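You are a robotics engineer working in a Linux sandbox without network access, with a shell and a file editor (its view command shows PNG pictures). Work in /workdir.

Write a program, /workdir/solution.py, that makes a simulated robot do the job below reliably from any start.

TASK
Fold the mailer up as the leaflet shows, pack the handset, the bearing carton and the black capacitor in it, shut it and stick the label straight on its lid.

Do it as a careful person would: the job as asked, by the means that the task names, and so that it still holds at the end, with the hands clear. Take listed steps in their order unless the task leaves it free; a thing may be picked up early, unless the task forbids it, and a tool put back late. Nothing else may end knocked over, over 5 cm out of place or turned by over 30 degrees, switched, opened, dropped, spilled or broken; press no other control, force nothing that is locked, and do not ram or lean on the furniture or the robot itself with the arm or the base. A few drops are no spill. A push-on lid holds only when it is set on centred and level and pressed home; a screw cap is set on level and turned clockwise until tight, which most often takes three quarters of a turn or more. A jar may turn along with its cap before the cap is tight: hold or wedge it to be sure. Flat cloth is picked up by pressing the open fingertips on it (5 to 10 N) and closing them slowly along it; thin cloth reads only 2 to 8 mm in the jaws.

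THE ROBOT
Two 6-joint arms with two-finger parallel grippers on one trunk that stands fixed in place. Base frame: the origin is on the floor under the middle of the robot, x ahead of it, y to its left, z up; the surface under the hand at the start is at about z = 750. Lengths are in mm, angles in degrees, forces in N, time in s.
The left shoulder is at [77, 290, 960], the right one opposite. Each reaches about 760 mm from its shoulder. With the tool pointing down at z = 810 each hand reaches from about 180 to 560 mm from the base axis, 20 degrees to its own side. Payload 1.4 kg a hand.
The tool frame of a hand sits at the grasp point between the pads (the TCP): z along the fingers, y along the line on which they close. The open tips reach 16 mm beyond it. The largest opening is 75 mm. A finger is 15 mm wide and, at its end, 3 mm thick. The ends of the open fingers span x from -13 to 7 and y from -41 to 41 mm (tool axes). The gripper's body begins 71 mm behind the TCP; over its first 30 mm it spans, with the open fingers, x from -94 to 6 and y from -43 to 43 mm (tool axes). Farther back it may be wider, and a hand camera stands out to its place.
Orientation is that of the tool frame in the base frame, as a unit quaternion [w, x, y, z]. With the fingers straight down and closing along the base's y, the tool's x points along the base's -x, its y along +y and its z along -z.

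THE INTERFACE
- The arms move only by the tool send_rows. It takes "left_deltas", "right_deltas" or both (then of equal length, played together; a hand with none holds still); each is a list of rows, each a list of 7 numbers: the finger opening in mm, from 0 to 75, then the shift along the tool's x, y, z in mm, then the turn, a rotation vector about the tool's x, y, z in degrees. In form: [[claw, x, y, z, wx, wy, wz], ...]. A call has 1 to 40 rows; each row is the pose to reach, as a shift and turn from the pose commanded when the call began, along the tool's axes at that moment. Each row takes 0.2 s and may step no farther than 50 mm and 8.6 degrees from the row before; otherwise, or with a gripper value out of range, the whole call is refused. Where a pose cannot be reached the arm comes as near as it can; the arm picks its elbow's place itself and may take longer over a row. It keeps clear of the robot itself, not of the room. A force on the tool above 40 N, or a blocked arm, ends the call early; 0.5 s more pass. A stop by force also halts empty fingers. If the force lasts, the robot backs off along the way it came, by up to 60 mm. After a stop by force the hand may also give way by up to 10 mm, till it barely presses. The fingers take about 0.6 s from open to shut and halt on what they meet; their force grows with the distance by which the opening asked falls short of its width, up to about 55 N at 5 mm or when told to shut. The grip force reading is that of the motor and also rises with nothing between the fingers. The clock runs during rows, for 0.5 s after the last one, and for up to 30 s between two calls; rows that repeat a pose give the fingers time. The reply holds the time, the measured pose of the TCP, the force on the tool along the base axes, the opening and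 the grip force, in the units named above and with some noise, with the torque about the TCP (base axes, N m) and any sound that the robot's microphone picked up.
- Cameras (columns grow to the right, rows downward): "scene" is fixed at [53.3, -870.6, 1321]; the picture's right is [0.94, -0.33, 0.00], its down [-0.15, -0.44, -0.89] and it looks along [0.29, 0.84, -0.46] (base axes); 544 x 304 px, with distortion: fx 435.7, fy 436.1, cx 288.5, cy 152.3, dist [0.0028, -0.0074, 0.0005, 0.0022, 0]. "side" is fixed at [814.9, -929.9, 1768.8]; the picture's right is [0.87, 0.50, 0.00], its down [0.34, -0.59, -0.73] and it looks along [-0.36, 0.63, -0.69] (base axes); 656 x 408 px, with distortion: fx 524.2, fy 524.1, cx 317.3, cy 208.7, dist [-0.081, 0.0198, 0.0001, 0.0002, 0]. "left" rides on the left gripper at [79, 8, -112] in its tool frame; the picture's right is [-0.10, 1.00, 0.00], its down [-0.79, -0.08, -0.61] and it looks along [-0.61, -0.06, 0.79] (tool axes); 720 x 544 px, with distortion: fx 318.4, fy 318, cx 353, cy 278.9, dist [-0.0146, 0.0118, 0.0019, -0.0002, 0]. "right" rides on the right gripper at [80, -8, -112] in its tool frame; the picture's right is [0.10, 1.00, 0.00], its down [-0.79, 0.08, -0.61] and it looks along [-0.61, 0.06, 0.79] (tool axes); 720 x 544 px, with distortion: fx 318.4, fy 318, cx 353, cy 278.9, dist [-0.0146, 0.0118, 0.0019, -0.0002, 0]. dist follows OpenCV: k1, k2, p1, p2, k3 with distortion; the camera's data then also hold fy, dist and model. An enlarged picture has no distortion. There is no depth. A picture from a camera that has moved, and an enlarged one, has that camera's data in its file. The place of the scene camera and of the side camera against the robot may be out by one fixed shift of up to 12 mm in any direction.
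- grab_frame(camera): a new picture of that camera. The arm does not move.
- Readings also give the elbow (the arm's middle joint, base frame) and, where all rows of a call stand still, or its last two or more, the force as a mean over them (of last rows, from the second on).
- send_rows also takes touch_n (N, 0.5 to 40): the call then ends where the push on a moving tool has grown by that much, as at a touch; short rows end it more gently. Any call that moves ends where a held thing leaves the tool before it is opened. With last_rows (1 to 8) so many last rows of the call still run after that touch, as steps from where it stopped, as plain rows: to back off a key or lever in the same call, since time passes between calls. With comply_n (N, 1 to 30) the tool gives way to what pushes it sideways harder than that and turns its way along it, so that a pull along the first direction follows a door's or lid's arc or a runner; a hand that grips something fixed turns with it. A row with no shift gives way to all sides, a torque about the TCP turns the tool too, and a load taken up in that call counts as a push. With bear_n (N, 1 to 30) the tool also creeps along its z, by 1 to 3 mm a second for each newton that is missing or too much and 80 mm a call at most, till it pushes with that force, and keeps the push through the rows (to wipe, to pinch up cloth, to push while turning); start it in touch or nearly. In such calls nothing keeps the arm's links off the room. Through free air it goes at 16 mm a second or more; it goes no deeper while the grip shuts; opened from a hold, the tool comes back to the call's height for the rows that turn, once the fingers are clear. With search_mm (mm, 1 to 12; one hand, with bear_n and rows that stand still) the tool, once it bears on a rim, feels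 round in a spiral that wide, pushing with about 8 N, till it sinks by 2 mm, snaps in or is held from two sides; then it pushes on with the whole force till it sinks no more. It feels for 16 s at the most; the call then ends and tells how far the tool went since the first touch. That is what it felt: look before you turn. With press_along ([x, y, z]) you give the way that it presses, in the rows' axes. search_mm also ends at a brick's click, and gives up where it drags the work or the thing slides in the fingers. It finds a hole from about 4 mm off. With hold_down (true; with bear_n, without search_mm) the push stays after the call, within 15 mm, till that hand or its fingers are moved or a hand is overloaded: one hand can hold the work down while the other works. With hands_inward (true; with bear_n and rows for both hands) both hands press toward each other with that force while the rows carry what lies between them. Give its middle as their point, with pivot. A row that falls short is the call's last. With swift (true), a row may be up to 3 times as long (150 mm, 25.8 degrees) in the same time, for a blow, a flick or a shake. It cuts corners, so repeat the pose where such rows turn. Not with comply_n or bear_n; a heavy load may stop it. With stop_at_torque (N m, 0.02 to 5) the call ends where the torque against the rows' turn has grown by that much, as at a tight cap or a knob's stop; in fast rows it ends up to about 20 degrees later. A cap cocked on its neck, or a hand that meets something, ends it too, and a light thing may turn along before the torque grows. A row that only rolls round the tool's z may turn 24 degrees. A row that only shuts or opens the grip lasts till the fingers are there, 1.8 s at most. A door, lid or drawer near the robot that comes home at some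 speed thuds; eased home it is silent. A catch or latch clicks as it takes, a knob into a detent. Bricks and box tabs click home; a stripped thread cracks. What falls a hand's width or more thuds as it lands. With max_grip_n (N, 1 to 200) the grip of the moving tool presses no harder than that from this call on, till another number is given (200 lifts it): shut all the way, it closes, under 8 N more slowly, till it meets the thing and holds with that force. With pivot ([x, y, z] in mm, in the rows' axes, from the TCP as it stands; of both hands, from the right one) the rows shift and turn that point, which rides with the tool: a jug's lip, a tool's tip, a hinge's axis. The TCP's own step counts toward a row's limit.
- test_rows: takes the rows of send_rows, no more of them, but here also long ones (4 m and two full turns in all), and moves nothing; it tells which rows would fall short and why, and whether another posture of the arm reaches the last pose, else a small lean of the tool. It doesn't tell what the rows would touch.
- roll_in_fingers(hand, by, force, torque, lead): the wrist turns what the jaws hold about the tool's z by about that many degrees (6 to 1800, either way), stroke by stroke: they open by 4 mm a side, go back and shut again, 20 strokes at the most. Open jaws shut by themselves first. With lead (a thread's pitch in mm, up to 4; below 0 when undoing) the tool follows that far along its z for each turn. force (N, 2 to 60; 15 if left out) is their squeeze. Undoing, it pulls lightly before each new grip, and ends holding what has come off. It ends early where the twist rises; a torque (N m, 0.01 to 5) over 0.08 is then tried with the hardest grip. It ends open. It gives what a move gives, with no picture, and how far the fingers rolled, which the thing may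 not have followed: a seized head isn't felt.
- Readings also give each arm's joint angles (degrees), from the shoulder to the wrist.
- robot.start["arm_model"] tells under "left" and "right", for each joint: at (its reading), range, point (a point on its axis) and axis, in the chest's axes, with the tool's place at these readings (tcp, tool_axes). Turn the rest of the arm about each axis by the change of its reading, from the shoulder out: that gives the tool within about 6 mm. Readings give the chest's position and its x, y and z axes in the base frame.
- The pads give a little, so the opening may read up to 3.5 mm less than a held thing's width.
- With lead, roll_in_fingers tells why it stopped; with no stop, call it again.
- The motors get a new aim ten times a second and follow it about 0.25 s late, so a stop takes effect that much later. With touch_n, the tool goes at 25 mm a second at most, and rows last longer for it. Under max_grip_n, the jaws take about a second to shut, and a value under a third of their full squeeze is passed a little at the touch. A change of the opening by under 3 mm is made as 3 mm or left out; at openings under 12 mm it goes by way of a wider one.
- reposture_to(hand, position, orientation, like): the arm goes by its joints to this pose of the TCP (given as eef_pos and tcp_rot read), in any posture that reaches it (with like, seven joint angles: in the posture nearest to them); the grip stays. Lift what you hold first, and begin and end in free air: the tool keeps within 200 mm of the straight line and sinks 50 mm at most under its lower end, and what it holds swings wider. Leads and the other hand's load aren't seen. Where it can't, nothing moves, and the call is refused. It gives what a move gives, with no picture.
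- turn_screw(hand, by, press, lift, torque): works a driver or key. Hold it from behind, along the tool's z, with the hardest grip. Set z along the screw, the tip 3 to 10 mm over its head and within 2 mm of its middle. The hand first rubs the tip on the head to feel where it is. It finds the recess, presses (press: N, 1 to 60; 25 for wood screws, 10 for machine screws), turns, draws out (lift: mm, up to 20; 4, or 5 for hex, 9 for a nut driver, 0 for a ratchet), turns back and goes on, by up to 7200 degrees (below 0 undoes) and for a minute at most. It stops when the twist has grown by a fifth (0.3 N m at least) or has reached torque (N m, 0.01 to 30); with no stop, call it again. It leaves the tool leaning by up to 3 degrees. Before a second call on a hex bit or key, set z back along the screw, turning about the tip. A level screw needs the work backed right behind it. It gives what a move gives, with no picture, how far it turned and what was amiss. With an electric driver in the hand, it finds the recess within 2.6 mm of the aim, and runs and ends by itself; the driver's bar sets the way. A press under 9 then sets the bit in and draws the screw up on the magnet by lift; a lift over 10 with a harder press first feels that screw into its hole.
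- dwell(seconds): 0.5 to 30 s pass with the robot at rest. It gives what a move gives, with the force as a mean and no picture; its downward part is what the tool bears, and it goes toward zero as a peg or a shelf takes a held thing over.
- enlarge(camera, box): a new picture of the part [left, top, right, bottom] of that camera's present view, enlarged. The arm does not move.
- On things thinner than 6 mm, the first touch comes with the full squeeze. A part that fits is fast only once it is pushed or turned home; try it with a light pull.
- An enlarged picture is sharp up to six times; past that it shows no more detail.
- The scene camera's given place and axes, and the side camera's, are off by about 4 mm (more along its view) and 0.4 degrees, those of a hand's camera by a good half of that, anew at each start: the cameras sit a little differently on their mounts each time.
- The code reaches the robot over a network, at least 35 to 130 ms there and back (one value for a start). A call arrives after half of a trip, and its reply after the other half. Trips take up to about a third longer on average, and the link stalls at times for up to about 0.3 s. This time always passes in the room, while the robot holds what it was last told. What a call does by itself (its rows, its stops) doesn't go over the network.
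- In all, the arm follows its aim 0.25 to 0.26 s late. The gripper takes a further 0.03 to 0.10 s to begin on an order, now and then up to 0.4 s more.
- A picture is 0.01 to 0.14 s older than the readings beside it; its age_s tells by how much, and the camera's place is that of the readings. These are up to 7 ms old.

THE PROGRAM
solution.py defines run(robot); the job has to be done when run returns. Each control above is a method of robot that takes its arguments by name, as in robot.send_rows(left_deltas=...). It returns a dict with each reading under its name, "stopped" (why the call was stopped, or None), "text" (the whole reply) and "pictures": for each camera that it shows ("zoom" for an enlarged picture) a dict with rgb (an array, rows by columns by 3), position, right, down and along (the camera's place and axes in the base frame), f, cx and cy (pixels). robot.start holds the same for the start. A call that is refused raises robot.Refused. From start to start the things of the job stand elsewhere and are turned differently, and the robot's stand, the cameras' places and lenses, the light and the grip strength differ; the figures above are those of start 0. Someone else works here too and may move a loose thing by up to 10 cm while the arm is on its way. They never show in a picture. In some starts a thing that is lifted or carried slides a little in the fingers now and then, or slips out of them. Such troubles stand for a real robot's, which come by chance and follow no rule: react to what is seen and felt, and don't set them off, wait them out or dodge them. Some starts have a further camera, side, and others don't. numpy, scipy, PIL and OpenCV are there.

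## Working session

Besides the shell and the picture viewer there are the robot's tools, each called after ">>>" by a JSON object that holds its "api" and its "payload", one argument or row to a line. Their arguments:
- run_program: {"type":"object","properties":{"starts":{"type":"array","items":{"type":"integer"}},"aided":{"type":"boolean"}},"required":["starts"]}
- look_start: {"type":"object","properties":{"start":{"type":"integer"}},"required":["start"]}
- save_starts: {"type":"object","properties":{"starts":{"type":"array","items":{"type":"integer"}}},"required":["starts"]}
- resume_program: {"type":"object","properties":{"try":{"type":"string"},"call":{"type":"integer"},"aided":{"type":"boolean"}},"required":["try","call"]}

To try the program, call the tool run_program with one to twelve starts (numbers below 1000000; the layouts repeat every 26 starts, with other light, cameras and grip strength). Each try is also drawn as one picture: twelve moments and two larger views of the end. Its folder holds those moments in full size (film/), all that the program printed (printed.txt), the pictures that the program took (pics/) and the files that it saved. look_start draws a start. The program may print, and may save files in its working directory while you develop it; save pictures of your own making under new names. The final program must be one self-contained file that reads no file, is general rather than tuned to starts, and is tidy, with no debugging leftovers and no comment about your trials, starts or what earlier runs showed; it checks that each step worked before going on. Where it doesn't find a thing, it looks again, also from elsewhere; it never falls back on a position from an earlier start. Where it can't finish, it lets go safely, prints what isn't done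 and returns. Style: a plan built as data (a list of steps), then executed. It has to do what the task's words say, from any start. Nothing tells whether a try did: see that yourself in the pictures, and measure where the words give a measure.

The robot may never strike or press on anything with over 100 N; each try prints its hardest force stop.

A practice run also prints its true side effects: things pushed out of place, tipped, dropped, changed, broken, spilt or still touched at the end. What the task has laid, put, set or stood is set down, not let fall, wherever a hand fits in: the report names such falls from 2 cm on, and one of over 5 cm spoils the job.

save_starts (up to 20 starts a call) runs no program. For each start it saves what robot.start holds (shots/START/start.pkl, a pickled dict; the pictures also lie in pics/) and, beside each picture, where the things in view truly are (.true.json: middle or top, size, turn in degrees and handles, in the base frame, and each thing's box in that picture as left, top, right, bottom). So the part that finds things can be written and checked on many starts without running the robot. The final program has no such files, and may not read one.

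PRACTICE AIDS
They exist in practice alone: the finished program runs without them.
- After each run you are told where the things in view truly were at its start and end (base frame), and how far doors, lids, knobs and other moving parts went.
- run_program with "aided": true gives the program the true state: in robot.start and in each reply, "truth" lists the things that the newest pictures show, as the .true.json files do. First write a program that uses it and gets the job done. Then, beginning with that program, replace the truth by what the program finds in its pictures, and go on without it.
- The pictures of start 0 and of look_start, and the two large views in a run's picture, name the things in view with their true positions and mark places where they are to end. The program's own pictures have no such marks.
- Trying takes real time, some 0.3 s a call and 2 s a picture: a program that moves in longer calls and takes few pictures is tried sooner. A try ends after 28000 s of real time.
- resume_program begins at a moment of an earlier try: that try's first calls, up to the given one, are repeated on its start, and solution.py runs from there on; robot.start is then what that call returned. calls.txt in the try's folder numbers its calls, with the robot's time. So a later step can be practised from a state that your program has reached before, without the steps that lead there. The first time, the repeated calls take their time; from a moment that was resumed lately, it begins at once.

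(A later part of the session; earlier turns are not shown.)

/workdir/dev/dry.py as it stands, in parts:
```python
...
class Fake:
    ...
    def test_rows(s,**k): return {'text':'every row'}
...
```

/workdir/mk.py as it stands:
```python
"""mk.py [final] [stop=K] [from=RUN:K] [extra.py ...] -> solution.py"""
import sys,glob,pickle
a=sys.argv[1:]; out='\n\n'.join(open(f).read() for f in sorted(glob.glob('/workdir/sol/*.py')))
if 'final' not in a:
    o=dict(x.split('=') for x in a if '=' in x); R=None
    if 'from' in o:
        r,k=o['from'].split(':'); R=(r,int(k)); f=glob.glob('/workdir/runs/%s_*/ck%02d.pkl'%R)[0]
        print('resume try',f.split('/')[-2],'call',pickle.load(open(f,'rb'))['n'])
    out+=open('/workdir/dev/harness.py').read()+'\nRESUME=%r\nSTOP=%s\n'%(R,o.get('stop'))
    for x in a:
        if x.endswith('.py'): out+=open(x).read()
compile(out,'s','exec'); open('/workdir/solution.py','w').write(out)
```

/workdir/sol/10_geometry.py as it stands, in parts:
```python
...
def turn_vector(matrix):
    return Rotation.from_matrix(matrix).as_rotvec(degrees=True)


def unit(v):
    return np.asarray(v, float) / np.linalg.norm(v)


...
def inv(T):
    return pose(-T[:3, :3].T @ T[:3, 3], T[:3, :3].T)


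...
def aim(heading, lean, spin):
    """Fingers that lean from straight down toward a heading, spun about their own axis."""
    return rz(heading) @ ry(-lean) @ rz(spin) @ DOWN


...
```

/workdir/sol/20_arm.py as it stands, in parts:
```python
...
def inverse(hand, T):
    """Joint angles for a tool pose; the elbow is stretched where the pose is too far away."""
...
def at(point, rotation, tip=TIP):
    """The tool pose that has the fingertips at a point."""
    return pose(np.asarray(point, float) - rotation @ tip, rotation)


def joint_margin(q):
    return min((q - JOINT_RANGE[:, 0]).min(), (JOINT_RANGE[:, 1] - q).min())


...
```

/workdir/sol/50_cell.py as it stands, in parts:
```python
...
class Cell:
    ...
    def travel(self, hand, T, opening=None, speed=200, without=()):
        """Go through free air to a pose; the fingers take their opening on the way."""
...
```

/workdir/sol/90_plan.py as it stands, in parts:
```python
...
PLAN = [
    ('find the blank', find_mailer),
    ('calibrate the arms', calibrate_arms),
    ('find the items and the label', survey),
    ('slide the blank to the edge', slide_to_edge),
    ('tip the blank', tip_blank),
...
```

View /workdir/dev/m.png

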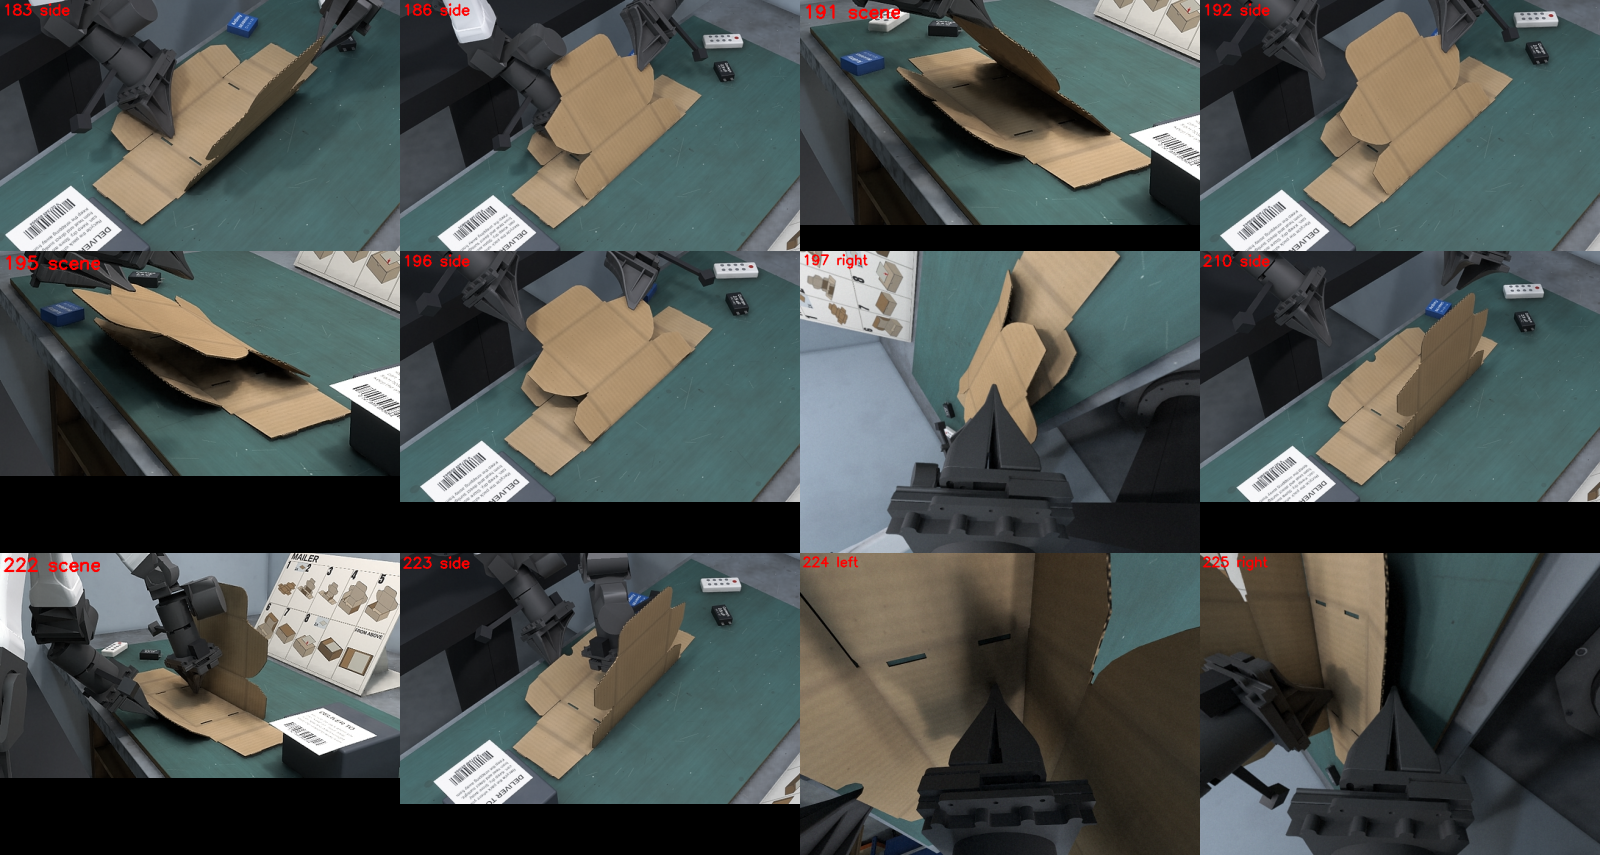

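```bash
cd /workdir && cat > exp/p1.py <<'EOF'
import re
def probe(cell):
    rng=np.random.default_rng(0); out=[]
    L,R=cell.arms['left'],cell.arms['right']
    for a in (L,R): a.errors[:]=0
    cell.travel('right',at((330,-330,1000),aim(0,10,0)),0)
    for rot,op in ((aim(-10,20,-90),0),(aim(-70,35,20),0),(aim(0,10,0),60)):
        cell.travel('left',at((330,20,930),rot),op)
        n=0
        while n<70:
            Rr=aim(rng.uniform(0,130),rng.uniform(0,55),rng.uniform(-180,180))
            d=unit((rng.uniform(-1,.5),-1,rng.uniform(-.3,.4))); c=np.array((330,20,930))+rng.uniform((-60,-10,-30),(60,10,90))
            Ts=[at(c+d*s,Rr) for s in np.linspace(200,-28,39)]
            if min(joint_margin(inverse('right',T)) for T in Ts)<4: continue
            n+=1
            rows=[[0.,*map(float,D[:3,3]),*map(float,turn_vector(D[:3,:3]))] for T in Ts for D in [inv(R.command)@T]]
            t=cell.robot.test_rows(right_deltas=rows)['text']
            out.append((L.joints.copy(),L.command.copy(),op,Ts,t))
    pickle.dump(out,open('probe.pkl','wb'))
    print([o[-1][:200] for o in out[:5]])
PLAN[10:]=[('probe',probe)]
EOF
python3 mk.py from=029:10 exp/p1.py
```

```text
resume try 029_start4 call 210
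```

>>> {"api": "resume_program", "payload": {
  "try": "029_start4",
  "call": 210
}}

```text
start 4: the program ran to its end; ended at 268 s after 218 calls; force stops 0; side effects: none; picture: runs/030_start4/film.png
truly, at the start (base frame, mm): mailer middle [437.0, 10.0, 763.0], turned -90.0 degrees; handset middle [420.0, 396.0, 770.0], turned -44.0 degrees; mailer inside top [441.0, 10.0, 764.0], turned -90.0 degrees; bearing carton middle [320.0, 214.0, 770.0], turned 106.0 degrees; black capacitor middle [486.0, 304.0, 771.0], turned -36.0 degrees; label middle [477.0, -310.0, 837.0], turned -90.0 degrees; mailer right front ear middle [352.0, -98.0, 763.0], turned to -0.0 degrees (shut 90.0, open 0.0); mailer front wall middle [350.0, 10.0, 763.0], turned to 0.0 degrees (shut 90.0, open 0.0); mailer left front ear middle [352.0, 118.0, 763.0], turned to -0.0 degrees (shut 90.0, open 0.0); mailer left inner wall middle [437.0, 193.0, 763.0], turned to -0.0 degrees (shut 90.0, open 0.0); mailer left wall top middle [437.0, 160.0, 763.0], turned to -0.0 degrees (shut 90.0, open 0.0); mailer left outer wall middle [437.0, 127.0, 763.0], turned to 0.0 degrees (shut 90.0, open 0.0); mailer right outer wall middle [437.0, -107.0, 763.0], turned to 0.0 degrees (shut 90.0, open 0.0); mailer right wall top middle [437.0, -140.0, 763.0], turned to -0.0 degrees (shut 90.0, open 0.0); mailer right inner wall middle [437.0, -173.0, 763.0], turned to -0.0 degrees (shut 90.0, open 0.0); mailer left back ear middle [522.0, 118.0, 763.0], turned to 0.0 degrees (shut 90.0, open 0.0)
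truly, at the end (base frame, mm): mailer middle [448.0, 0.0, 763.0], turned -85.0 degrees; handset middle [420.0, 396.0, 770.0], turned -44.0 degrees; mailer inside top [452.0, 0.0, 764.0], turned -85.0 degrees; bearing carton middle [320.0, 214.0, 770.0], turned 106.0 degrees; black capacitor middle [486.0, 304.0, 771.0], turned -36.0 degrees; label middle [477.0, -310.0, 837.0], turned -90.0 degrees; mailer front wall middle [366.0, -8.0, 778.0], turned to 29.5 degrees (shut 90.0, open 0.0); mailer left front ear middle [357.0, 100.0, 777.0], turned to 0.1 degrees (shut 90.0, open 0.0); mailer tuck flap middle [511.0, 6.0, 962.0], turned to -1.0 degrees (shut 90.0, open 0.0); mailer lid middle [509.0, 6.0, 880.0], turned to 2.8 degrees (shut 90.0, open 0.0); mailer left lid wing middle [499.0, 106.0, 881.0], turned to 1.8 degrees (shut 90.0, open 0.0); mailer right front ear middle [377.0, -116.0, 778.0], turned to 1.3 degrees (shut 90.0, open 0.0); mailer left outer wall middle [437.0, 116.0, 763.0], turned to 0.0 degrees (shut 90.0, open 0.0); mailer back wall middle [506.0, 5.0, 794.0], turned to 86.2 degrees (shut 90.0, open 0.0); mailer right lid wing middle [519.0, -95.0, 881.0], turned to 0.0 degrees (shut 90.0, open 0.0); mailer left back ear middle [496.0, 113.0, 792.0], turned to -1.3 degrees (shut 90.0, open 0.0)
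truly, parts that move: mailer right front ear turns from 90 (shut) to 0 (open) degrees: -0 at the start, -0 to 2.4 on the way, 1.3 at the end; mailer front wall turns from 90 (shut) to 0 (open) degrees: 0 at the start, -6.6 to 64.8 on the way, 29.5 at the end; mailer left front ear turns from 90 (shut) to 0 (open) degrees: -0 at the start, -0 to 0.1 on the way, 0.1 at the end; mailer left inner wall turns from 90 (shut) to 0 (open) degrees: -0 at the start, -0 to -0 on the way, 0 at the end; mailer left wall top turns from 90 (shut) to 0 (open) degrees: -0 at the start, -0 to -0 on the way, -0 at the end; mailer left outer wall turns from 90 (shut) to 0 (open) degrees: 0 at the start, -0.3 to 0.5 on the way, 0 at the end; mailer right outer wall turns from 90 (shut) to 0 (open) degrees: 0 at the start, 0 to 3.3 on the way, -0 at the end; mailer right wall top turns from 90 (shut) to 0 (open) degrees: -0 at the start, -0 to 1.2 on the way, 1.2 at the end
== 10 probe (call 210)
['right hand would fall short: row 16, 17, 18, 19, 20, 21, 22, 23, 24, 25, 26, 27, 28, 29, 30, 31, 32, 33, 34, 35, 36, 37, 38, 39 (row 16: the arm would meet the other arm; short by 4.0 mm and 0.0 degre', 'right hand would fall short: row 5, 6, 7, 8, 9, 10, 11, 12, 13, 14, 15, 16, 17, 18, 19, 20, 21, 22, 23, 24, 25, 26, 27, 28, 29, 30, 31, 32, 33, 34, 35, 36, 37, 38, 39 (row 5: the arm would meet the ot', 'right hand would fall short: row 7, 8, 9, 10, 11, 12, 13, 14, 15, 16, 17, 18, 19, 20, 21, 22, 23, 24, 25, 26, 27, 28, 29, 30, 31, 32, 33, 34, 35, 36, 37, 38, 39 (row 7: the arm would meet the other ar', 'every row is in reach', 'right hand would fall short: row 25, 26, 27, 28, 29, 30, 31, 32, 33, 34, 35, 36, 37, 38, 39 (row 25: the arm would meet the other arm; short by 4.0 mm and 0.0 degrees; no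 clear posture reaches the las']
   [428 t258 real 92 cpu 2] M [442.4  -2.9 762.6] yaw 5.4 front 29/? back 86/? lid 3/?
```

```bash
cd /workdir && ls && wc -l sol/*.py dev/*.py && ls runs | tail -5
```

```text
build.py
dev
exp
mk.py
pics
runs
shots
sol
solution.py
src
start0
   142 sol/10_geometry.py
   178 sol/20_arm.py
   117 sol/30_mailer.py
   323 sol/40_vision.py
   299 sol/50_cell.py
   110 sol/60_survey.py
   159 sol/70_skills.py
   323 sol/80_fold.py
    15 sol/90_plan.py
    18 dev/arm0.py
    19 dev/col.py
    72 dev/dry.py
    31 dev/ff.py
    15 dev/geo.py
    82 dev/harness.py
    20 dev/kin1.py
    34 dev/kin2.py
    24 dev/kin3.py
     7 dev/lg.py
    36 dev/lib.py
    14 dev/mont.py
    53 dev/pnp.py
    22 dev/rect.py
     7 dev/shots.py
    27 dev/stiff.py
    13 dev/summ.py
     8 dev/t1.py
    25 dev/t2.py
    14 dev/t3.py
    19 dev/t4.py
    12 dev/v.py
  2238 total
026_start4
027_start4
028_start4
029_start4
030_start4
```

```bash
cd /workdir && cat sol/00*.py sol/10_geometry.py sol/20_arm.py 2>/dev/null
```

```text
"""Fold the mailer, pack it, shut it and label it.

The arms are first calibrated against the flat blank. Every crease is then folded well past
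its place, so that it springs back to where it belongs and no hand has to hold it there.
Lengths are in mm, angles in degrees, forces in N; a pose is a 4 x 4 matrix in the base frame.
"""
from functools import lru_cache
from itertools import product

import cv2
import numpy as np
from scipy.ndimage import map_coordinates
from scipy.optimize import least_squares
from scipy.spatial import ConvexHull, cKDTree
from scipy.spatial.transform import Rotation


class Trouble(Exception):
    """A step did not work."""


# ---------------------------------------------------------------------------- geometry

DOWN = np.diag([-1.0, 1.0, -1.0])
UP = np.array([0.0, 0.0, 1.0])
ZERO = np.zeros(3)


def rx(deg):
    c, s = np.cos(np.radians(deg)), np.sin(np.radians(deg))
    return np.array([[1, 0, 0], [0, c, -s], [0, s, c]])


def ry(deg):
    c, s = np.cos(np.radians(deg)), np.sin(np.radians(deg))
    return np.array([[c, 0, s], [0, 1, 0], [-s, 0, c]])


def rz(deg):
    c, s = np.cos(np.radians(deg)), np.sin(np.radians(deg))
    return np.array([[c, -s, 0], [s, c, 0], [0, 0, 1]])


def turn(vector):
    return cv2.Rodrigues(np.radians(np.asarray(vector, float)))[0]


def turn_vector(matrix):
    return Rotation.from_matrix(matrix).as_rotvec(degrees=True)


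def unit(v):
    return np.asarray(v, float) / np.linalg.norm(v)


def wrap(deg, period=360):
    return (deg + period / 2) % period - period / 2


def pose(position=(0, 0, 0), rotation=None):
    T = np.eye(4)
    T[:3, 3] = position
    if rotation is not None:
        T[:3, :3] = rotation
    return T


def about(point, rotation):
    """The motion that turns about a point."""
    return pose(np.asarray(point, float) - rotation @ point, rotation)


def inv(T):
    return pose(-T[:3, :3].T @ T[:3, 3], T[:3, :3].T)


def apply(T, points):
    return np.asarray(points, float) @ T[:3, :3].T + T[:3, 3]


def yaw_of(T):
    return np.degrees(np.arctan2(T[1, 0], T[0, 0]))


def blend(A, B, t):
    w = turn_vector(A[:3, :3].T @ B[:3, :3])
    return pose(A[:3, 3] + t * (B[:3, 3] - A[:3, 3]), A[:3, :3] @ turn(w * t))


def gap(A, B):
    """Distance and angle between two poses."""
    cosine = (np.trace(A[:3, :3].T @ B[:3, :3]) - 1) / 2
    return np.linalg.norm(B[:3, 3] - A[:3, 3]), np.degrees(np.arccos(np.clip(cosine, -1, 1)))


def aim(heading, lean, spin):
    """Fingers that lean from straight down toward a heading, spun about their own axis."""
    return rz(heading) @ ry(-lean) @ rz(spin) @ DOWN


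def corners(xs, ys, zs):
    return np.array(list(product(xs, ys, zs)), float)


def spaced(a, b, step):
    return np.linspace(a, b, int(np.ceil(np.linalg.norm(np.subtract(b, a)) / step)) + 1)


def block_cloud(xs, ys, zs, step):
    """Points on the faces of a block."""
    points = corners(spaced(*xs, step), spaced(*ys, step), spaced(*zs, step))
    return points[(np.isclose(points, points.min(0)) | np.isclose(points, points.max(0))).any(1)]


def thinned(points, step=6):
    return points[np.unique(points // step @ (1, 1e3, 1e6), return_index=True)[1]]


def inside(outline, points):
    """Which of the 2-d points lie in the polygon."""
    a, b = outline[:, None, :], np.roll(outline, -1, 0)[:, None, :]
    x, y = points[:, 0], points[:, 1]
    dy = b[..., 1] - a[..., 1]
    cross = a[..., 0] + (y - a[..., 1]) * (b[..., 0] - a[..., 0]) / np.where(dy == 0, 1e-9, dy)
    return (((a[..., 1] > y) != (b[..., 1] > y)) & (x < cross)).sum(0) % 2 == 1


def climb(score, start, steps, halvings):
    """Pattern search for the highest score."""
    best, steps = np.array(start, float), np.array(steps, float)
    top = score(best)
    for _ in range(halvings):
        for _ in range(8):
            before = top
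            for step in np.vstack([np.diag(steps), -np.diag(steps)]):
                value = score(best + step)
                if value > top:
                    best, top = best + step, value
            if top == before:
                break
        steps = steps / 2
    return best, top
# ---------------------------------------------------------------------------- the arms' build

HANDS = ('left', 'right')
SIGN = {'left': 1, 'right': -1}
OTHER = {'left': 'right', 'right': 'left'}
JOINT_RANGE = np.array([[-148, 173], [-88, 118], [22, 175], [-88, 88], [2, 178], [-118, 118]], float)
STIFFNESS = np.array([80, 80, 80, 30, 15, 10.0])           # N m per radian
FRICTION = np.array([0.2, 0.75, 0.52, 0.34, 0.34, 0.32])   # degrees by which a joint trails
SAG = np.array([0, 0.04, 0.12, 0.4, 0.3, 0.2])             # degrees per N m that no reading shows
MASSES = ((1.47, (0, 0, 132)), (0.98, (125, 0, 55)), (0.47, (0, 0, -40)), (0.4, (0, 0, -20)), (0.7, (-40, 0, -100)))
TIP = np.array([-1.0, 0.0, 14.0])
FINGER = ((0, 12.6, 3), (40, 43, 8), (53, 53, 13), (71, 99, 21), (87, 99, 25))   # height, width, thickness


def link_frames(hand, q):
    """Frames of the turret, upper arm, forearm, wrist link, roll motor and tool."""
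    s = SIGN[hand]
    turret = pose((60, 300 * s, 960), rz(-s * q[0]))
    upper = turret @ pose((20, 0, 0), ry(q[1]))
    fore = upper @ pose((0, 0, 264), ry(q[2] - 90))
    wrist = fore @ pose((245, 0, 60), ry(q[3] - 90))
    motor = wrist @ pose((0, 0, -74), rx(s * (q[4] - 90)))
    tool = motor @ pose(rotation=rz(s * q[5])) @ pose((-44, 0, -166.3), DOWN)
    return turret, upper, fore, wrist, motor, tool


def forward(hand, q):
    return link_frames(hand, q)[-1]


def inverse(hand, T):
    """Joint angles for a tool pose; the elbow is stretched where the pose is too far away."""
    s = SIGN[hand]
    w = apply(T, (-44, 0, -166.3)) - (60, 300 * s, 960)
    yaw = np.degrees(np.arctan2(w[1], w[0]))
    M = rz(-yaw) @ T[:3, :3] @ DOWN
    pitch = np.arctan2(M[0, 2], M[2, 2])
    side = np.degrees(np.arcsin(min(1, max(-1, -M[1, 2]))))
    roll = np.degrees(np.arctan2(M[1, 0], M[1, 1]))
    r = np.hypot(w[0], w[1]) - 20 + 74 * np.sin(pitch)
    z = w[2] + 74 * np.cos(pitch)
    fore = np.hypot(245, 60)
    c = min(1, max(-1, (r * r + z * z - 264 ** 2 - fore ** 2) / (2 * 264 * fore)))
    bend = np.arccos(c)
    q2 = np.degrees(np.arctan2(r, z) - np.arctan2(fore * np.sin(bend), 264 + fore * c))
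    q3 = np.degrees(bend + np.arctan2(60, 245))
    return np.array([-s * yaw, q2, q3, 180 + np.degrees(pitch) - q2 - q3, 90 + s * side, s * roll])


def read_pose(reading, hand):
    w, x, y, z = reading[hand + '_tcp_rot']
    return pose(reading[hand + '_eef_pos'], Rotation.from_quat([x, y, z, w]).as_matrix())


def at(point, rotation, tip=TIP):
    """The tool pose that has the fingertips at a point."""
    return pose(np.asarray(point, float) - rotation @ tip, rotation)


def joint_margin(q):
    return min((q - JOINT_RANGE[:, 0]).min(), (JOINT_RANGE[:, 1] - q).min())


def joint_axes(hand, frames):
    """Direction of, and a point on, each joint's axis."""
    turret, upper, fore, wrist, motor, _ = frames
    s = SIGN[hand]
    axes = [-s * UP, upper[:3, 1], fore[:3, 1], wrist[:3, 1], s * motor[:3, 0], s * motor[:3, 2]]
    return np.array(axes), np.array([F[:3, 3] for F in (turret, upper, fore, wrist, motor, motor)])


def joint_torques(hand, q, force):
    """What each joint must give, in N m, for the fingertips to push with a force."""
    frames = link_frames(hand, q)
    axes, origins = joint_axes(hand, frames)
    return (np.cross(apply(frames[-1], TIP) - origins, force) * axes).sum(1) / 1000


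def sag(hand, q):
    """How far the arm's own weight bends each joint."""
    frames = link_frames(hand, q)
    axes, origins = joint_axes(hand, frames)
    mass = np.array([0] + [m for m, _ in MASSES])
    centres = np.array([(0, 0, 0)] + [apply(F, c) for F, (_, c) in zip(frames[1:], MASSES)])
    arms = np.triu(np.ones((6, 6))) * mass
    levers = arms @ centres - arms.sum(1)[:, None] * origins
    return SAG * 9.81e-3 * (levers[:, 0] * axes[:, 1] - levers[:, 1] * axes[:, 0])


class Shape:
    """A union of convex parts."""

    def __init__(self, parts):
        hulls = [np.unique(ConvexHull(part).equations.round(4), axis=0) for part in parts]
        self.parts = parts
        self.planes = np.vstack(hulls).astype(np.float32)
        self.starts = np.cumsum([0] + [len(hull) for hull in hulls[:-1]])
        self.vertices = np.vstack(parts)
        self.cloud = np.unique(np.vstack([
            spaced(part[i], part[j], 14) for part in parts for face in ConvexHull(part).simplices
            for i, j in zip(face, np.roll(face, 1))]) // 9 * 9 + 4.5, axis=0)

    def distances(self, points):
        beyond = self.planes[:, :3] @ points.T.astype(np.float32) + self.planes[:, 3:]
        return np.maximum.reduceat(beyond, self.starts).min(0)


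@lru_cache(maxsize=None)
def hand_shape(opening):
    """The gripper with its camera, in the tool frame."""
    parts = []
    for s in (1, -1):
        cuts = [corners((5 - width, 5), (s * opening / 2, s * (opening / 2 + thick)), (16 - height,))
                for height, width, thick in FINGER]
        parts += [np.vstack(pair) for pair in zip(cuts, cuts[1:])]
    ring = [rz(a) @ (33, 0, 0) for a in range(0, 360, 45)]
    parts.append(corners((-94, 6), (-46, 46), (-71, -101)))
    parts.append(np.array([p + (-44, 0, z) for p in ring for z in (-101, -196)]))
    parts.append(corners((-15, 70), (-10, 10), (-104, -120)))
    parts.append(corners((62, 99), (-22, 22), (-93, -131)))
    return Shape(parts)


def link_spheres(frames):
    """Centres of spheres of 40 mm radius that cover the wrist and the forearm."""
    fore, wrist, motor = (F[:3, 3] for F in frames[2:5])
    return np.vstack([np.linspace(motor, wrist, 3), np.linspace(wrist, fore, 7)[1:]])


class Arm:
    """One arm: how its readings err, what it was told and where it is."""

    def __init__(self, hand):
        self.hand = hand
        self.errors = np.zeros(17)      # joint zeros, foot shift, foot tilt, camera shift, camera turn
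        self.mount = np.eye(4)
        self.joints = np.zeros(6)
        self.command = np.eye(4)
        self.goal = np.zeros(6)
        self.lead = np.zeros(6)
        self.heading = np.zeros(6)
        self.opening = 75.0
        self.width = 75.0
        self.force = np.zeros(3)

    def foot(self):
        tilt = rx(self.errors[9]) @ ry(self.errors[10])
        return pose(self.errors[6:9]) @ about((60, 300 * SIGN[self.hand], 900), tilt)

    def frames(self, q):
        """True link frames at these readings."""
        foot = self.foot()
        return [foot @ F for F in link_frames(self.hand, q + self.errors[:6] + sag(self.hand, q))]

    def tool(self, q=None):
        return self.frames(self.joints if q is None else q)[-1]

    def target(self):
        return self.tool(self.goal)

    def tip(self):
        return apply(self.tool(), TIP)

    def camera(self, q=None):
        return self.tool(q) @ pose(self.errors[11:14]) @ self.mount @ pose(rotation=turn(self.errors[14:17]))

    def readings_for(self, T):
        """The joint readings at which the tool truly has this pose."""
        q = inverse(self.hand, inv(self.foot()) @ T) - self.errors[:6]
        return q - sag(self.hand, q)

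    def shape(self, opening=None):
        return hand_shape(int(np.ceil((self.opening if opening is None else opening) / 5) * 5))

    def cloud(self, q=None, opening=None):
        frames = self.frames(self.joints if q is None else q)
        shell = corners((-23, 23), (-23, 23), (-23, 23))
        return np.vstack([apply(frames[-1], self.shape(opening).cloud)] + [shell + c for c in link_spheres(frames)])
```

```bash
cd /workdir && cat sol/30_mailer.py sol/50_cell.py
```

```text
# ---------------------------------------------------------------------------- the mailer's build

BOARD_Z = 762.0
CARD = 1.6
SIDES = {'left': 1, 'right': -1}


def mirrored(points):
    return [(x, -y) for x, y in points[::-1]]


def build_panels():
    """The flat blank, x toward the lid: name -> (parent, point on the crease, fold axis, outline)."""
    notch = [(-118 + 10.5 * np.sin(a), -10.5 * np.cos(a)) for a in np.linspace(0, np.pi, 7)]
    corner = [(263 + 22 * np.sin(a), 51 + 22 * np.cos(a)) for a in np.linspace(0, np.pi / 2, 5)]
    ear = [(58, 83.3), (58.2, 131), (62.1, 135), (101, 135), (114.8, 110.6), (116.4, 83.3)]
    wing = [(121, 77.5), (121.7, 86.4), (125.6, 96), (131.3, 104.1), (139, 111.8), (152.5, 121.8),
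            (166.7, 130.8), (204.8, 130.8), (223.3, 77.5)]
    panels = {
        'floor': (None, (0, 0), (0, 0), [(-56, -86), (-56, 86), (56, 86), (56, -86)]),
        'front': ('floor', (-56, 0), (0, 1), [(-56, 83.3), (-56, -83.3), (-118, -83.3)] + notch + [(-118, 83.3)]),
        'back': ('floor', (56, 0), (0, -1), [(56, -83.3), (56, 83.3), (118, 83.3), (118, -83.3)]),
        'lid': ('back', (118, 0), (0, -1), [(118, -77.5), (118, 77.5), (228.3, 77.5), (228.3, -77.5)]),
        'tuck': ('lid', (228.3, 0), (0, -1), [(228.3, -73), (228.3, 73)] + corner + mirrored(corner)),
    }
    for side, s in SIDES.items():
        for name, parent, crease, outline in (
                ('front ear', 'front', 83.3, [(-x, y) for x, y in ear[::-1]]),
                ('back ear', 'back', 83.3, ear),
                ('outer', 'floor', 86, [(-57, 86), (-57, 147.6), (57, 147.6), (57, 86)]),
                ('top', side + ' outer', 147.8, [(-53.7, 147.8), (-53.7, 152.6), (53.7, 152.6), (53.7, 147.8)]),
                ('inner', side + ' top', 152.6, [(-53.7, 152.6), (-51, 212.6), (51, 212.6), (53.7, 152.6)]),
                ('wing', 'lid', 77.5, wing)):
            panels[f'{side} {name}'] = (parent, (0, s * crease), (s, 0), outline if s > 0 else mirrored(outline))
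    return {name: (parent, np.array([*point, 0.0]), np.array([*axis, 0.0]), np.array(outline, float))
            for name, (parent, point, axis, outline) in panels.items()}


PANELS = build_panels()
OUTLINES = {name: np.c_[panel[3], np.zeros(len(panel[3]))] for name, panel in PANELS.items()}
CREASES = [name for name in PANELS if name != 'floor']


def lineage(name):
    """The creases between the floor and a panel."""
    return [] if name == 'floor' else lineage(PANELS[name][0]) + [name]


@lru_cache(maxsize=None)
def panel_edges(name):
    """Points along a panel's outline and the outward direction at each."""
    outline = PANELS[name][3]
    points, outward = [], []
    for a, b in zip(outline, np.roll(outline, -1, 0)):
        count = int(np.linalg.norm(b - a) / 5)
        if count:
            normal = unit((a[1] - b[1], b[0] - a[0]))
            if inside(outline, ((a + b) / 2 + 0.3 * normal)[None])[0]:
                normal = -normal
            points += [(*(a + (b - a) * (k + 0.5) / count), 0) for k in range(count)]
            outward += [(*normal, 0)] * count
    return np.array(points), np.array(outward)


@lru_cache(maxsize=None)
def panel_cloud(name):
    outline = PANELS[name][3]
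    low, high = outline.min(0), outline.max(0)
    grid = corners(np.arange(low[0] + 6, high[0], 11), np.arange(low[1] + 6, high[1], 11), (0,)).reshape(-1, 3)
    return np.vstack([OUTLINES[name], panel_edges(name)[0], grid[inside(outline, grid)]])


class Mailer:
    """Where the mailer's floor is and how far each crease is folded."""

    def __init__(self, floor, angles=None):
        self.floor = floor
        self.angles = {name: 0.0 for name in CREASES} | (angles or {})
        self.poses = {'floor': floor}
        for name in CREASES:
            parent, point, axis, _ = PANELS[name]
            self.poses[name] = self.poses[parent] @ about(point, turn(axis * self.angles[name]))

    def folded(self, angles):
        return Mailer(self.floor, self.angles | angles)

    def moved(self, motion):
        return Mailer(motion @ self.floor, self.angles)

    def point(self, panel, x, y, z=0.0):
        """A point given in the coordinates of the flat blank; z is on the inner face."""
        return apply(self.poses[panel], (x, y, z))

    def hinge(self, name):
        _, point, axis, _ = PANELS[name]
        return apply(self.poses[name], point), self.poses[name][:3, :3] @ axis

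    def yaw(self):
        return yaw_of(self.floor)

    def cloud(self, without=()):
        clouds = [apply(T, panel_cloud(name)) for name, T in self.poses.items() if name not in without]
        return np.vstack([np.zeros((0, 3))] + clouds)

    def hits(self, eye, points):
        """How far along each sight line, as a share of the way to its point, each panel is met."""
        shares = np.full((len(PANELS), len(points)), np.inf)
        for k, (name, T) in enumerate(self.poses.items()):
            start, ends = apply(inv(T), eye), apply(inv(T), points)
            share = start[2] / (start[2] - ends[:, 2] + 1e-9)
            met = inside(PANELS[name][3], start + share[:, None] * (ends - start)) & (share > 0)
            shares[k, met] = share[met]
        return shares


def lying(x, y, yaw):
    return pose((x, y, BOARD_Z + CARD / 2), rz(yaw))
# ---------------------------------------------------------------------------- moving and looking

SHELF = block_cloud((120, 172), (-430, 430), (812, 858), 16)
MAST = np.array([30.0, 0.0])
SIGHT = unit((-0.35, 0, 0.94))      # the hand camera's clear line of sight, in the tool frame
FLAT_ON_BOARD = (8, 8, 0.3, 0.2, 0.2, 3)


class Cell:
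    """The robot, and what it knows of the things before it."""

    def __init__(self, robot):
        self.robot = robot
        self.arms = {hand: Arm(hand) for hand in HANDS}
        self.mailer = None
        self.items = {}
        self.label = None
        self.edge = None
        self.unseen = block_cloud((200, 700), (-600, 500), (LABEL_Z, LABEL_Z), 25)
        self.fixed = {name: picture for name, picture in robot.start['pictures'].items() if name not in HANDS}
        self.corrections = {}
        self.note(robot.start)
        for hand, arm in self.arms.items():
            arm.command, arm.goal = read_pose(robot.start, hand), arm.joints
            arm.mount = inv(arm.command) @ camera_pose(robot.start['pictures'][hand])

    def note(self, reply):
        for hand, arm in self.arms.items():
            if hand + '_eef_pos' in reply:
                arm.joints = inverse(hand, read_pose(reply, hand))
                arm.width = reply[hand + '_gripper_width']
                arm.force = np.array(reply[hand + '_ft_force'])
        return reply

    # -- room

    def obstacles(self, hand, mailer=None, without=()):
        """Points on everything that this hand must keep clear of."""
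        clouds = [(mailer or self.mailer).cloud(without), self.unseen]
        if 'other hand' not in without:
            clouds.append(self.arms[OTHER[hand]].cloud())
        for name, T in self.items.items():
            if name not in without:
                length, width, height = ITEMS[name][0]
                clouds.append(apply(T, block_cloud((-length / 2, length / 2), (-width / 2, width / 2), (0, height), 9)))
        if self.label is not None:
            clouds.append(apply(self.label, block_cloud(*FEEDER, 12)))
            if 'label' not in without:
                clouds.append(apply(self.label, block_cloud((-50, 50), (-50, 50), (0, 0), 10)))
        return np.vstack(clouds)

    def room(self, hand, q, points, opening=None, touching=False):
        """How far a hand is from the points, the board and the robot's stand, up to 30 mm.

        A hand that is to touch something is granted the more, the nearer to its fingertips.
        """
        arm = self.arms[hand]
        frames, shape = arm.frames(q), arm.shape(opening)
        reach = (arm.opening if opening is None else opening) / 2

        def grant(local):
            away = np.linalg.norm(np.c_[local[:, 0] - TIP[0], abs(local[:, 1]) - reach, local[:, 2] - TIP[2]], axis=1)
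            return (14 - 0.3 * away).clip(0, None) if touching else 0

        def distance(tool, cloud):
            local = apply(inv(tool), cloud)
            local = local[(abs(local - (0, 0, -90)) < (130, 95, 135)).all(1)]
            return (shape.distances(local) + grant(local)).min(initial=30)

        vertices = apply(frames[-1], shape.vertices)
        spheres = link_spheres(frames)
        high = points[points[:, 2] > spheres[:, 2].min() - 70]
        rooms = [distance(frames[-1], points),
                 (vertices[:, 2] - BOARD_Z + grant(shape.vertices)).min(),
                 np.linalg.norm(high[:, None] - spheres, axis=2).min(initial=70) - 40]
        if vertices[:, 0].min() < 215:
            rooms += [distance(frames[-1], SHELF), distance(forward(hand, q), SHELF),
                      np.linalg.norm(vertices[:, :2] - MAST, axis=1).min() - 70,
                      np.linalg.norm(spheres[:, :2] - MAST, axis=1).min() - 110]
        if self.edge is not None:
            rooms.append((self.edge + BOARD_DEPTH + 0.4 * (vertices[:, 2] - BOARD_Z) - vertices[:, 0]).min())
        return min(rooms)

    def choose(self, hand, options, place, scenes, opening=0, change=None, penalties=0.0):
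        """The tool poses, one for each scene of obstacles, that leave most room and reach.

        place(option, k) gives an option's pose in scene k, or None. The same option serves
        throughout, unless change gives the costs of going from one to another.
        """
        arm = self.arms[hand]
        if change is None:
            change = np.where(np.eye(len(options)), 0, np.inf)
        total, choices = np.zeros(len(options)), []
        for k, (points, jaws) in enumerate(zip(scenes, np.broadcast_to(opening, len(scenes)))):
            choices.append((total[:, None] + change).argmin(0))
            total = (total[:, None] + change).min(0) + np.broadcast_to(penalties, (len(scenes), len(options)))[k]
            for i in np.flatnonzero(np.isfinite(total)):
                T = place(options[i], k)
                q = None if T is None else arm.readings_for(T)
                margin = 0 if T is None else joint_margin(q)
                room = self.room(hand, q, points, jaws, touching=True) if margin > 3 else 0
                if room > 3:
                    total[i] += max(0, 16 - room) ** 2 / 6 + max(0, 14 - margin) ** 2 / 10 + SIGN[hand] * T[1, 2]
                else:
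                    total[i] = np.inf
        if not np.isfinite(total.min()):
            raise Trouble(f'the {hand} hand has no room for its work')
        picks = [total.argmin()]
        for choice in choices[:0:-1]:
            picks.insert(0, choice[picks[0]])
        return [place(options[i], k) for k, i in enumerate(picks)]

    def route(self, hand, goal, points, wanted=12):
        """A path of joint readings from where the arm was sent last to a goal, round the obstacles."""
        arm = self.arms[hand]
        start = arm.goal
        room = lambda q: self.room(hand, q, points)
        ends = [(apply(arm.tool(q), TIP), min(wanted, room(q) - 1)) for q in (start, goal)]

        def free(a, b):
            count = int(max(abs(b - a) * (1, 1, 0.8, 0.6, 0.4, 0.25)) / 1.2) + 1
            for k in sorted(range(1, count + 1), key=lambda k: -(k & -k)):
                q = a + (b - a) * k / count
                tip = apply(arm.tool(q), TIP)
                if room(q) < min([wanted] + [least + 0.1 * np.linalg.norm(tip - end) for end, least in ends]):
                    return False
            return True

        if free(start, goal):
            return [goal]
        random = np.random.default_rng(0)
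        trees = [[[start]], [[goal]]]
        for attempt in range(500):
            grown, facing = trees[attempt % 2], trees[1 - attempt % 2]
            branch = grown[random.integers(len(grown)) if attempt > 20 else 0]
            T = arm.tool(branch[-1])
            outward = unit(UP - T[:3, 2] + (0, 0.4 * SIGN[hand], 0))
            shift = outward * random.uniform(20, 110) + random.normal(0, 15 + attempt / 8, 3)
            q = arm.readings_for(pose(shift) @ T @ pose(rotation=turn(random.normal(0, 4 + attempt / 20, 3))))
            if joint_margin(q) > 3 and free(branch[-1], q):
                grown.append(branch + [q])
                for far in sorted(facing, key=lambda path: len(path) * 20 + abs(path[-1] - q).sum())[:3]:
                    if free(q, far[-1]):
                        path = grown[-1] + far[::-1]
                        return (path[::-1] if attempt % 2 else path)[1:]
        raise Trouble(f'the {hand} hand finds no way to {np.round(arm.tool(goal)[:3, 3])}')

    # -- motion

    def commands_for(self, hand, path, speed):
        """The poses to command along a path of (joint readings, lead), and the time at each."""
        arm = self.arms[hand]
        poses = [arm.command]
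        for point in path:
            length, angle = gap(forward(hand, arm.goal), forward(hand, point[0]))
            for q, lead in np.linspace((arm.goal, arm.lead), point, int(max(length / 12, angle / 3)) + 2)[1:]:
                arm.heading = np.where(abs(q - arm.goal) > 0.05, np.sign(q - arm.goal), arm.heading)
                arm.goal, arm.lead = q, lead
                wanted = q + lead + 0.7 * FRICTION * arm.heading
                poses.append(forward(hand, wanted.clip(JOINT_RANGE[:, 0] + 0.5, JOINT_RANGE[:, 1] - 0.5)))
        gaps = np.array([gap(a, b) for a, b in zip(poses, poses[1:])])
        return poses, np.r_[0, np.cumsum(np.maximum(gaps[:, 0] / speed, gaps[:, 1] / min(speed / 2, 40)) + 1e-6)]

    def drive(self, paths, speed=60, wait=0, **options):
        """Send hands together along paths of joint readings, at a speed in mm/s."""
        commands = {hand: self.commands_for(hand, path, speed) for hand, path in paths.items()}
        strides = np.ones(int(np.ceil(max(clock[-1] for _, clock in commands.values()) / 0.2)) + (speed > 80))
        strides[[0, -1]] = 0.5 if speed > 80 else 1
        progress = np.r_[np.cumsum(strides) / strides.sum(), np.ones(round(wait / 0.2))]
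        rows, count = {}, len(progress)
        for hand, (poses, clock) in commands.items():
            places = np.interp(progress * clock[-1], clock, np.arange(len(poses)))
            rows[hand] = [blend(poses[k], poses[k + 1], p - k) for p in places for k in [min(int(p), len(poses) - 2)]]
        for first in range(0, count, 40):
            deltas = {}
            for hand, poses in rows.items():
                arm = self.arms[hand]
                steps = [inv(arm.command) @ T for T in poses[first:first + 40]]
                deltas[hand + '_deltas'] = [[float(v) for v in (arm.opening, *D[:3, 3], *turn_vector(D[:3, :3]))] for D in steps]
            verdict = self.robot.test_rows(**deltas)['text']
            if 'every row' not in verdict:
                for hand in rows:
                    arm = self.arms[hand]
                    arm.goal = inverse(hand, arm.command) - arm.lead
                raise Trouble('a move is out of reach: ' + verdict[:300])
            reply = self.note(self.robot.send_rows(**deltas, **options))
            for hand, poses in rows.items():
                self.arms[hand].command = poses[first:first + 40][-1]
            if reply['stopped']:
                for hand, arm in self.arms.items():
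                    arm.command, arm.goal, arm.lead = read_pose(reply, hand), arm.joints, np.zeros(6)
                raise Trouble('a move was stopped: ' + str(reply['stopped']))
        return reply

    def path_through(self, hand, poses, forces=None):
        """Straight lines through true poses; the command leads by what makes the fingertips push with the forces."""
        arm = self.arms[hand]
        path, last, lead = [], arm.target(), arm.lead
        for k, T in enumerate(poses):
            before = lead
            if forces is not None:
                force = np.broadcast_to(forces, (len(poses), 3))[k]
                lead = np.degrees(joint_torques(hand, arm.readings_for(T), force) / STIFFNESS)
            length, angle = gap(last, T)
            shares = np.linspace(0, 1, int(max(length / 15, angle / 5)) + 2)[1:]
            path += [(arm.readings_for(blend(last, T, share)), before + share * (lead - before)) for share in shares]
            last = T
        return path

    def glide(self, hand, poses, forces=None, speed=60, wait=0, **options):
        return self.drive({hand: self.path_through(hand, poses, forces)}, speed, wait, **options)

    def wait(self, seconds):
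        self.note(self.robot.dwell(seconds=seconds))

    def miss(self, hand):
        """From where the fingertips are to where they were sent."""
        arm = self.arms[hand]
        return apply(arm.target(), TIP) - arm.tip()

    def settle(self, hand, within=1.0, tries=2):
        """Command beyond the goal by what the soft joints fall short."""
        arm = self.arms[hand]
        for _ in range(tries):
            if np.linalg.norm(self.miss(hand)) < within:
                break
            self.drive({hand: [(arm.goal, arm.lead + arm.goal - arm.joints)]})

    def push_force(self, hand, direction):
        """The force along a direction that it takes to make up what the fingertips fall short."""
        torques = joint_torques(hand, self.arms[hand].goal, direction)
        return self.miss(hand) @ direction / (1000 * (torques ** 2 / STIFFNESS).sum())

    def grip(self, hand, opening, force=200, wait=0.6):
        arm = self.arms[hand]
        arm.opening = opening
        self.drive({hand: [(arm.goal, arm.lead)]}, wait=wait, max_grip_n=force)
        return arm.width

    def travel(self, hand, T, opening=None, speed=200, without=()):
        """Go through free air to a pose; the fingers take their opening on the way."""
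        arm = self.arms[hand]
        final = arm.opening if opening is None else opening
        arm.opening = max(arm.opening, final)
        try:
            path = self.route(hand, arm.readings_for(T), self.obstacles(hand, without=without))
        finally:
            arm.opening = final
        self.drive({hand: [(q, np.zeros(6)) for q in path]}, speed)

    # -- sight

    def view(self, camera):
        """A new picture with the arms left out of it; a fixed camera is enlarged on the mailer."""
        if camera in HANDS:
            picture = self.note(self.robot.grab_frame(camera=camera))['pictures'][camera]
            view = View(picture, self.arms[camera].camera())
        else:
            whole = View(self.fixed[camera])
            pixels = whole.project(self.mailer.cloud())
            half = whole.size * min(0.5, ((np.ptp(pixels, axis=0) / 2 + 22) / whole.size).max())
            middle = ((pixels.min(0) + pixels.max(0)) / 2).clip(half, whole.size - half)
            box = [float(v) for v in (*(middle - half), *(middle + half))]
            picture = self.note(self.robot.enlarge(camera=camera, box=box))['pictures']['zoom']
            view = View(picture, self.corrections.get(camera, np.eye(4)) @ camera_pose(picture), (1.0, 0.08))
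        for hand, arm in self.arms.items():
            frames = arm.frames(arm.joints)
            view.hide([apply(frames[-1], part) for part in arm.shape(arm.width).parts])
            if hand != camera:
                joints = [F[:3, 3] for F in frames[:5]]
                ball = corners((-36, 36), (-36, 36), (-36, 36))
                view.hide([np.vstack([ball + a, ball + b]) for a, b in zip(joints[1:], joints[2:])])
        return view

    def vantage(self, hand, target, distance=260, heading=None, lean=20, mailer=None):
        """The nearest pose from which a hand's camera looks at a target, leaning about so."""
        arm = self.arms[hand]
        points = self.obstacles(hand, mailer)
        wish = aim(-40 * SIGN[hand] if heading is None else heading, lean, 0)[:, 2]
        options = []
        for h, l, s in product(range(-180, 180, 30), (0, 15, 30, 45, 60), range(-180, 180, 30)):
            R = aim(h, l, s)
            off = np.degrees(np.arccos(min(1, R @ SIGHT @ wish)))
            if off < 35 and (l or not h):
                for far in (distance, distance + 50):
                    q = arm.readings_for(at(target - far * R @ SIGHT, R, arm.mount[:3, 3]))
                    options.append((2 * off + 0.4 * (far - distance) + 0.5 * abs(q - arm.goal).max(), q))
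        for _, q in sorted(options, key=lambda option: option[0]):
            if joint_margin(q) > 4 and self.room(hand, q, points) > 22:
                return arm.tool(q)
        raise Trouble(f'the {hand} hand cannot look at {np.round(target)}')

    def look(self, cameras, angle_doubt=None, floor_doubt=FLAT_ON_BOARD):
        """Measure the mailer anew; angle_doubt names the creases that may have moved."""
        views = [self.view(camera) for camera in (*cameras, *self.corrections)]
        self.mailer, left, share = track_mailer(views, self.mailer, floor_doubt, angle_doubt or {})
        if share < 0.4:
            raise Trouble('the mailer is not where it should be')
        return left
```

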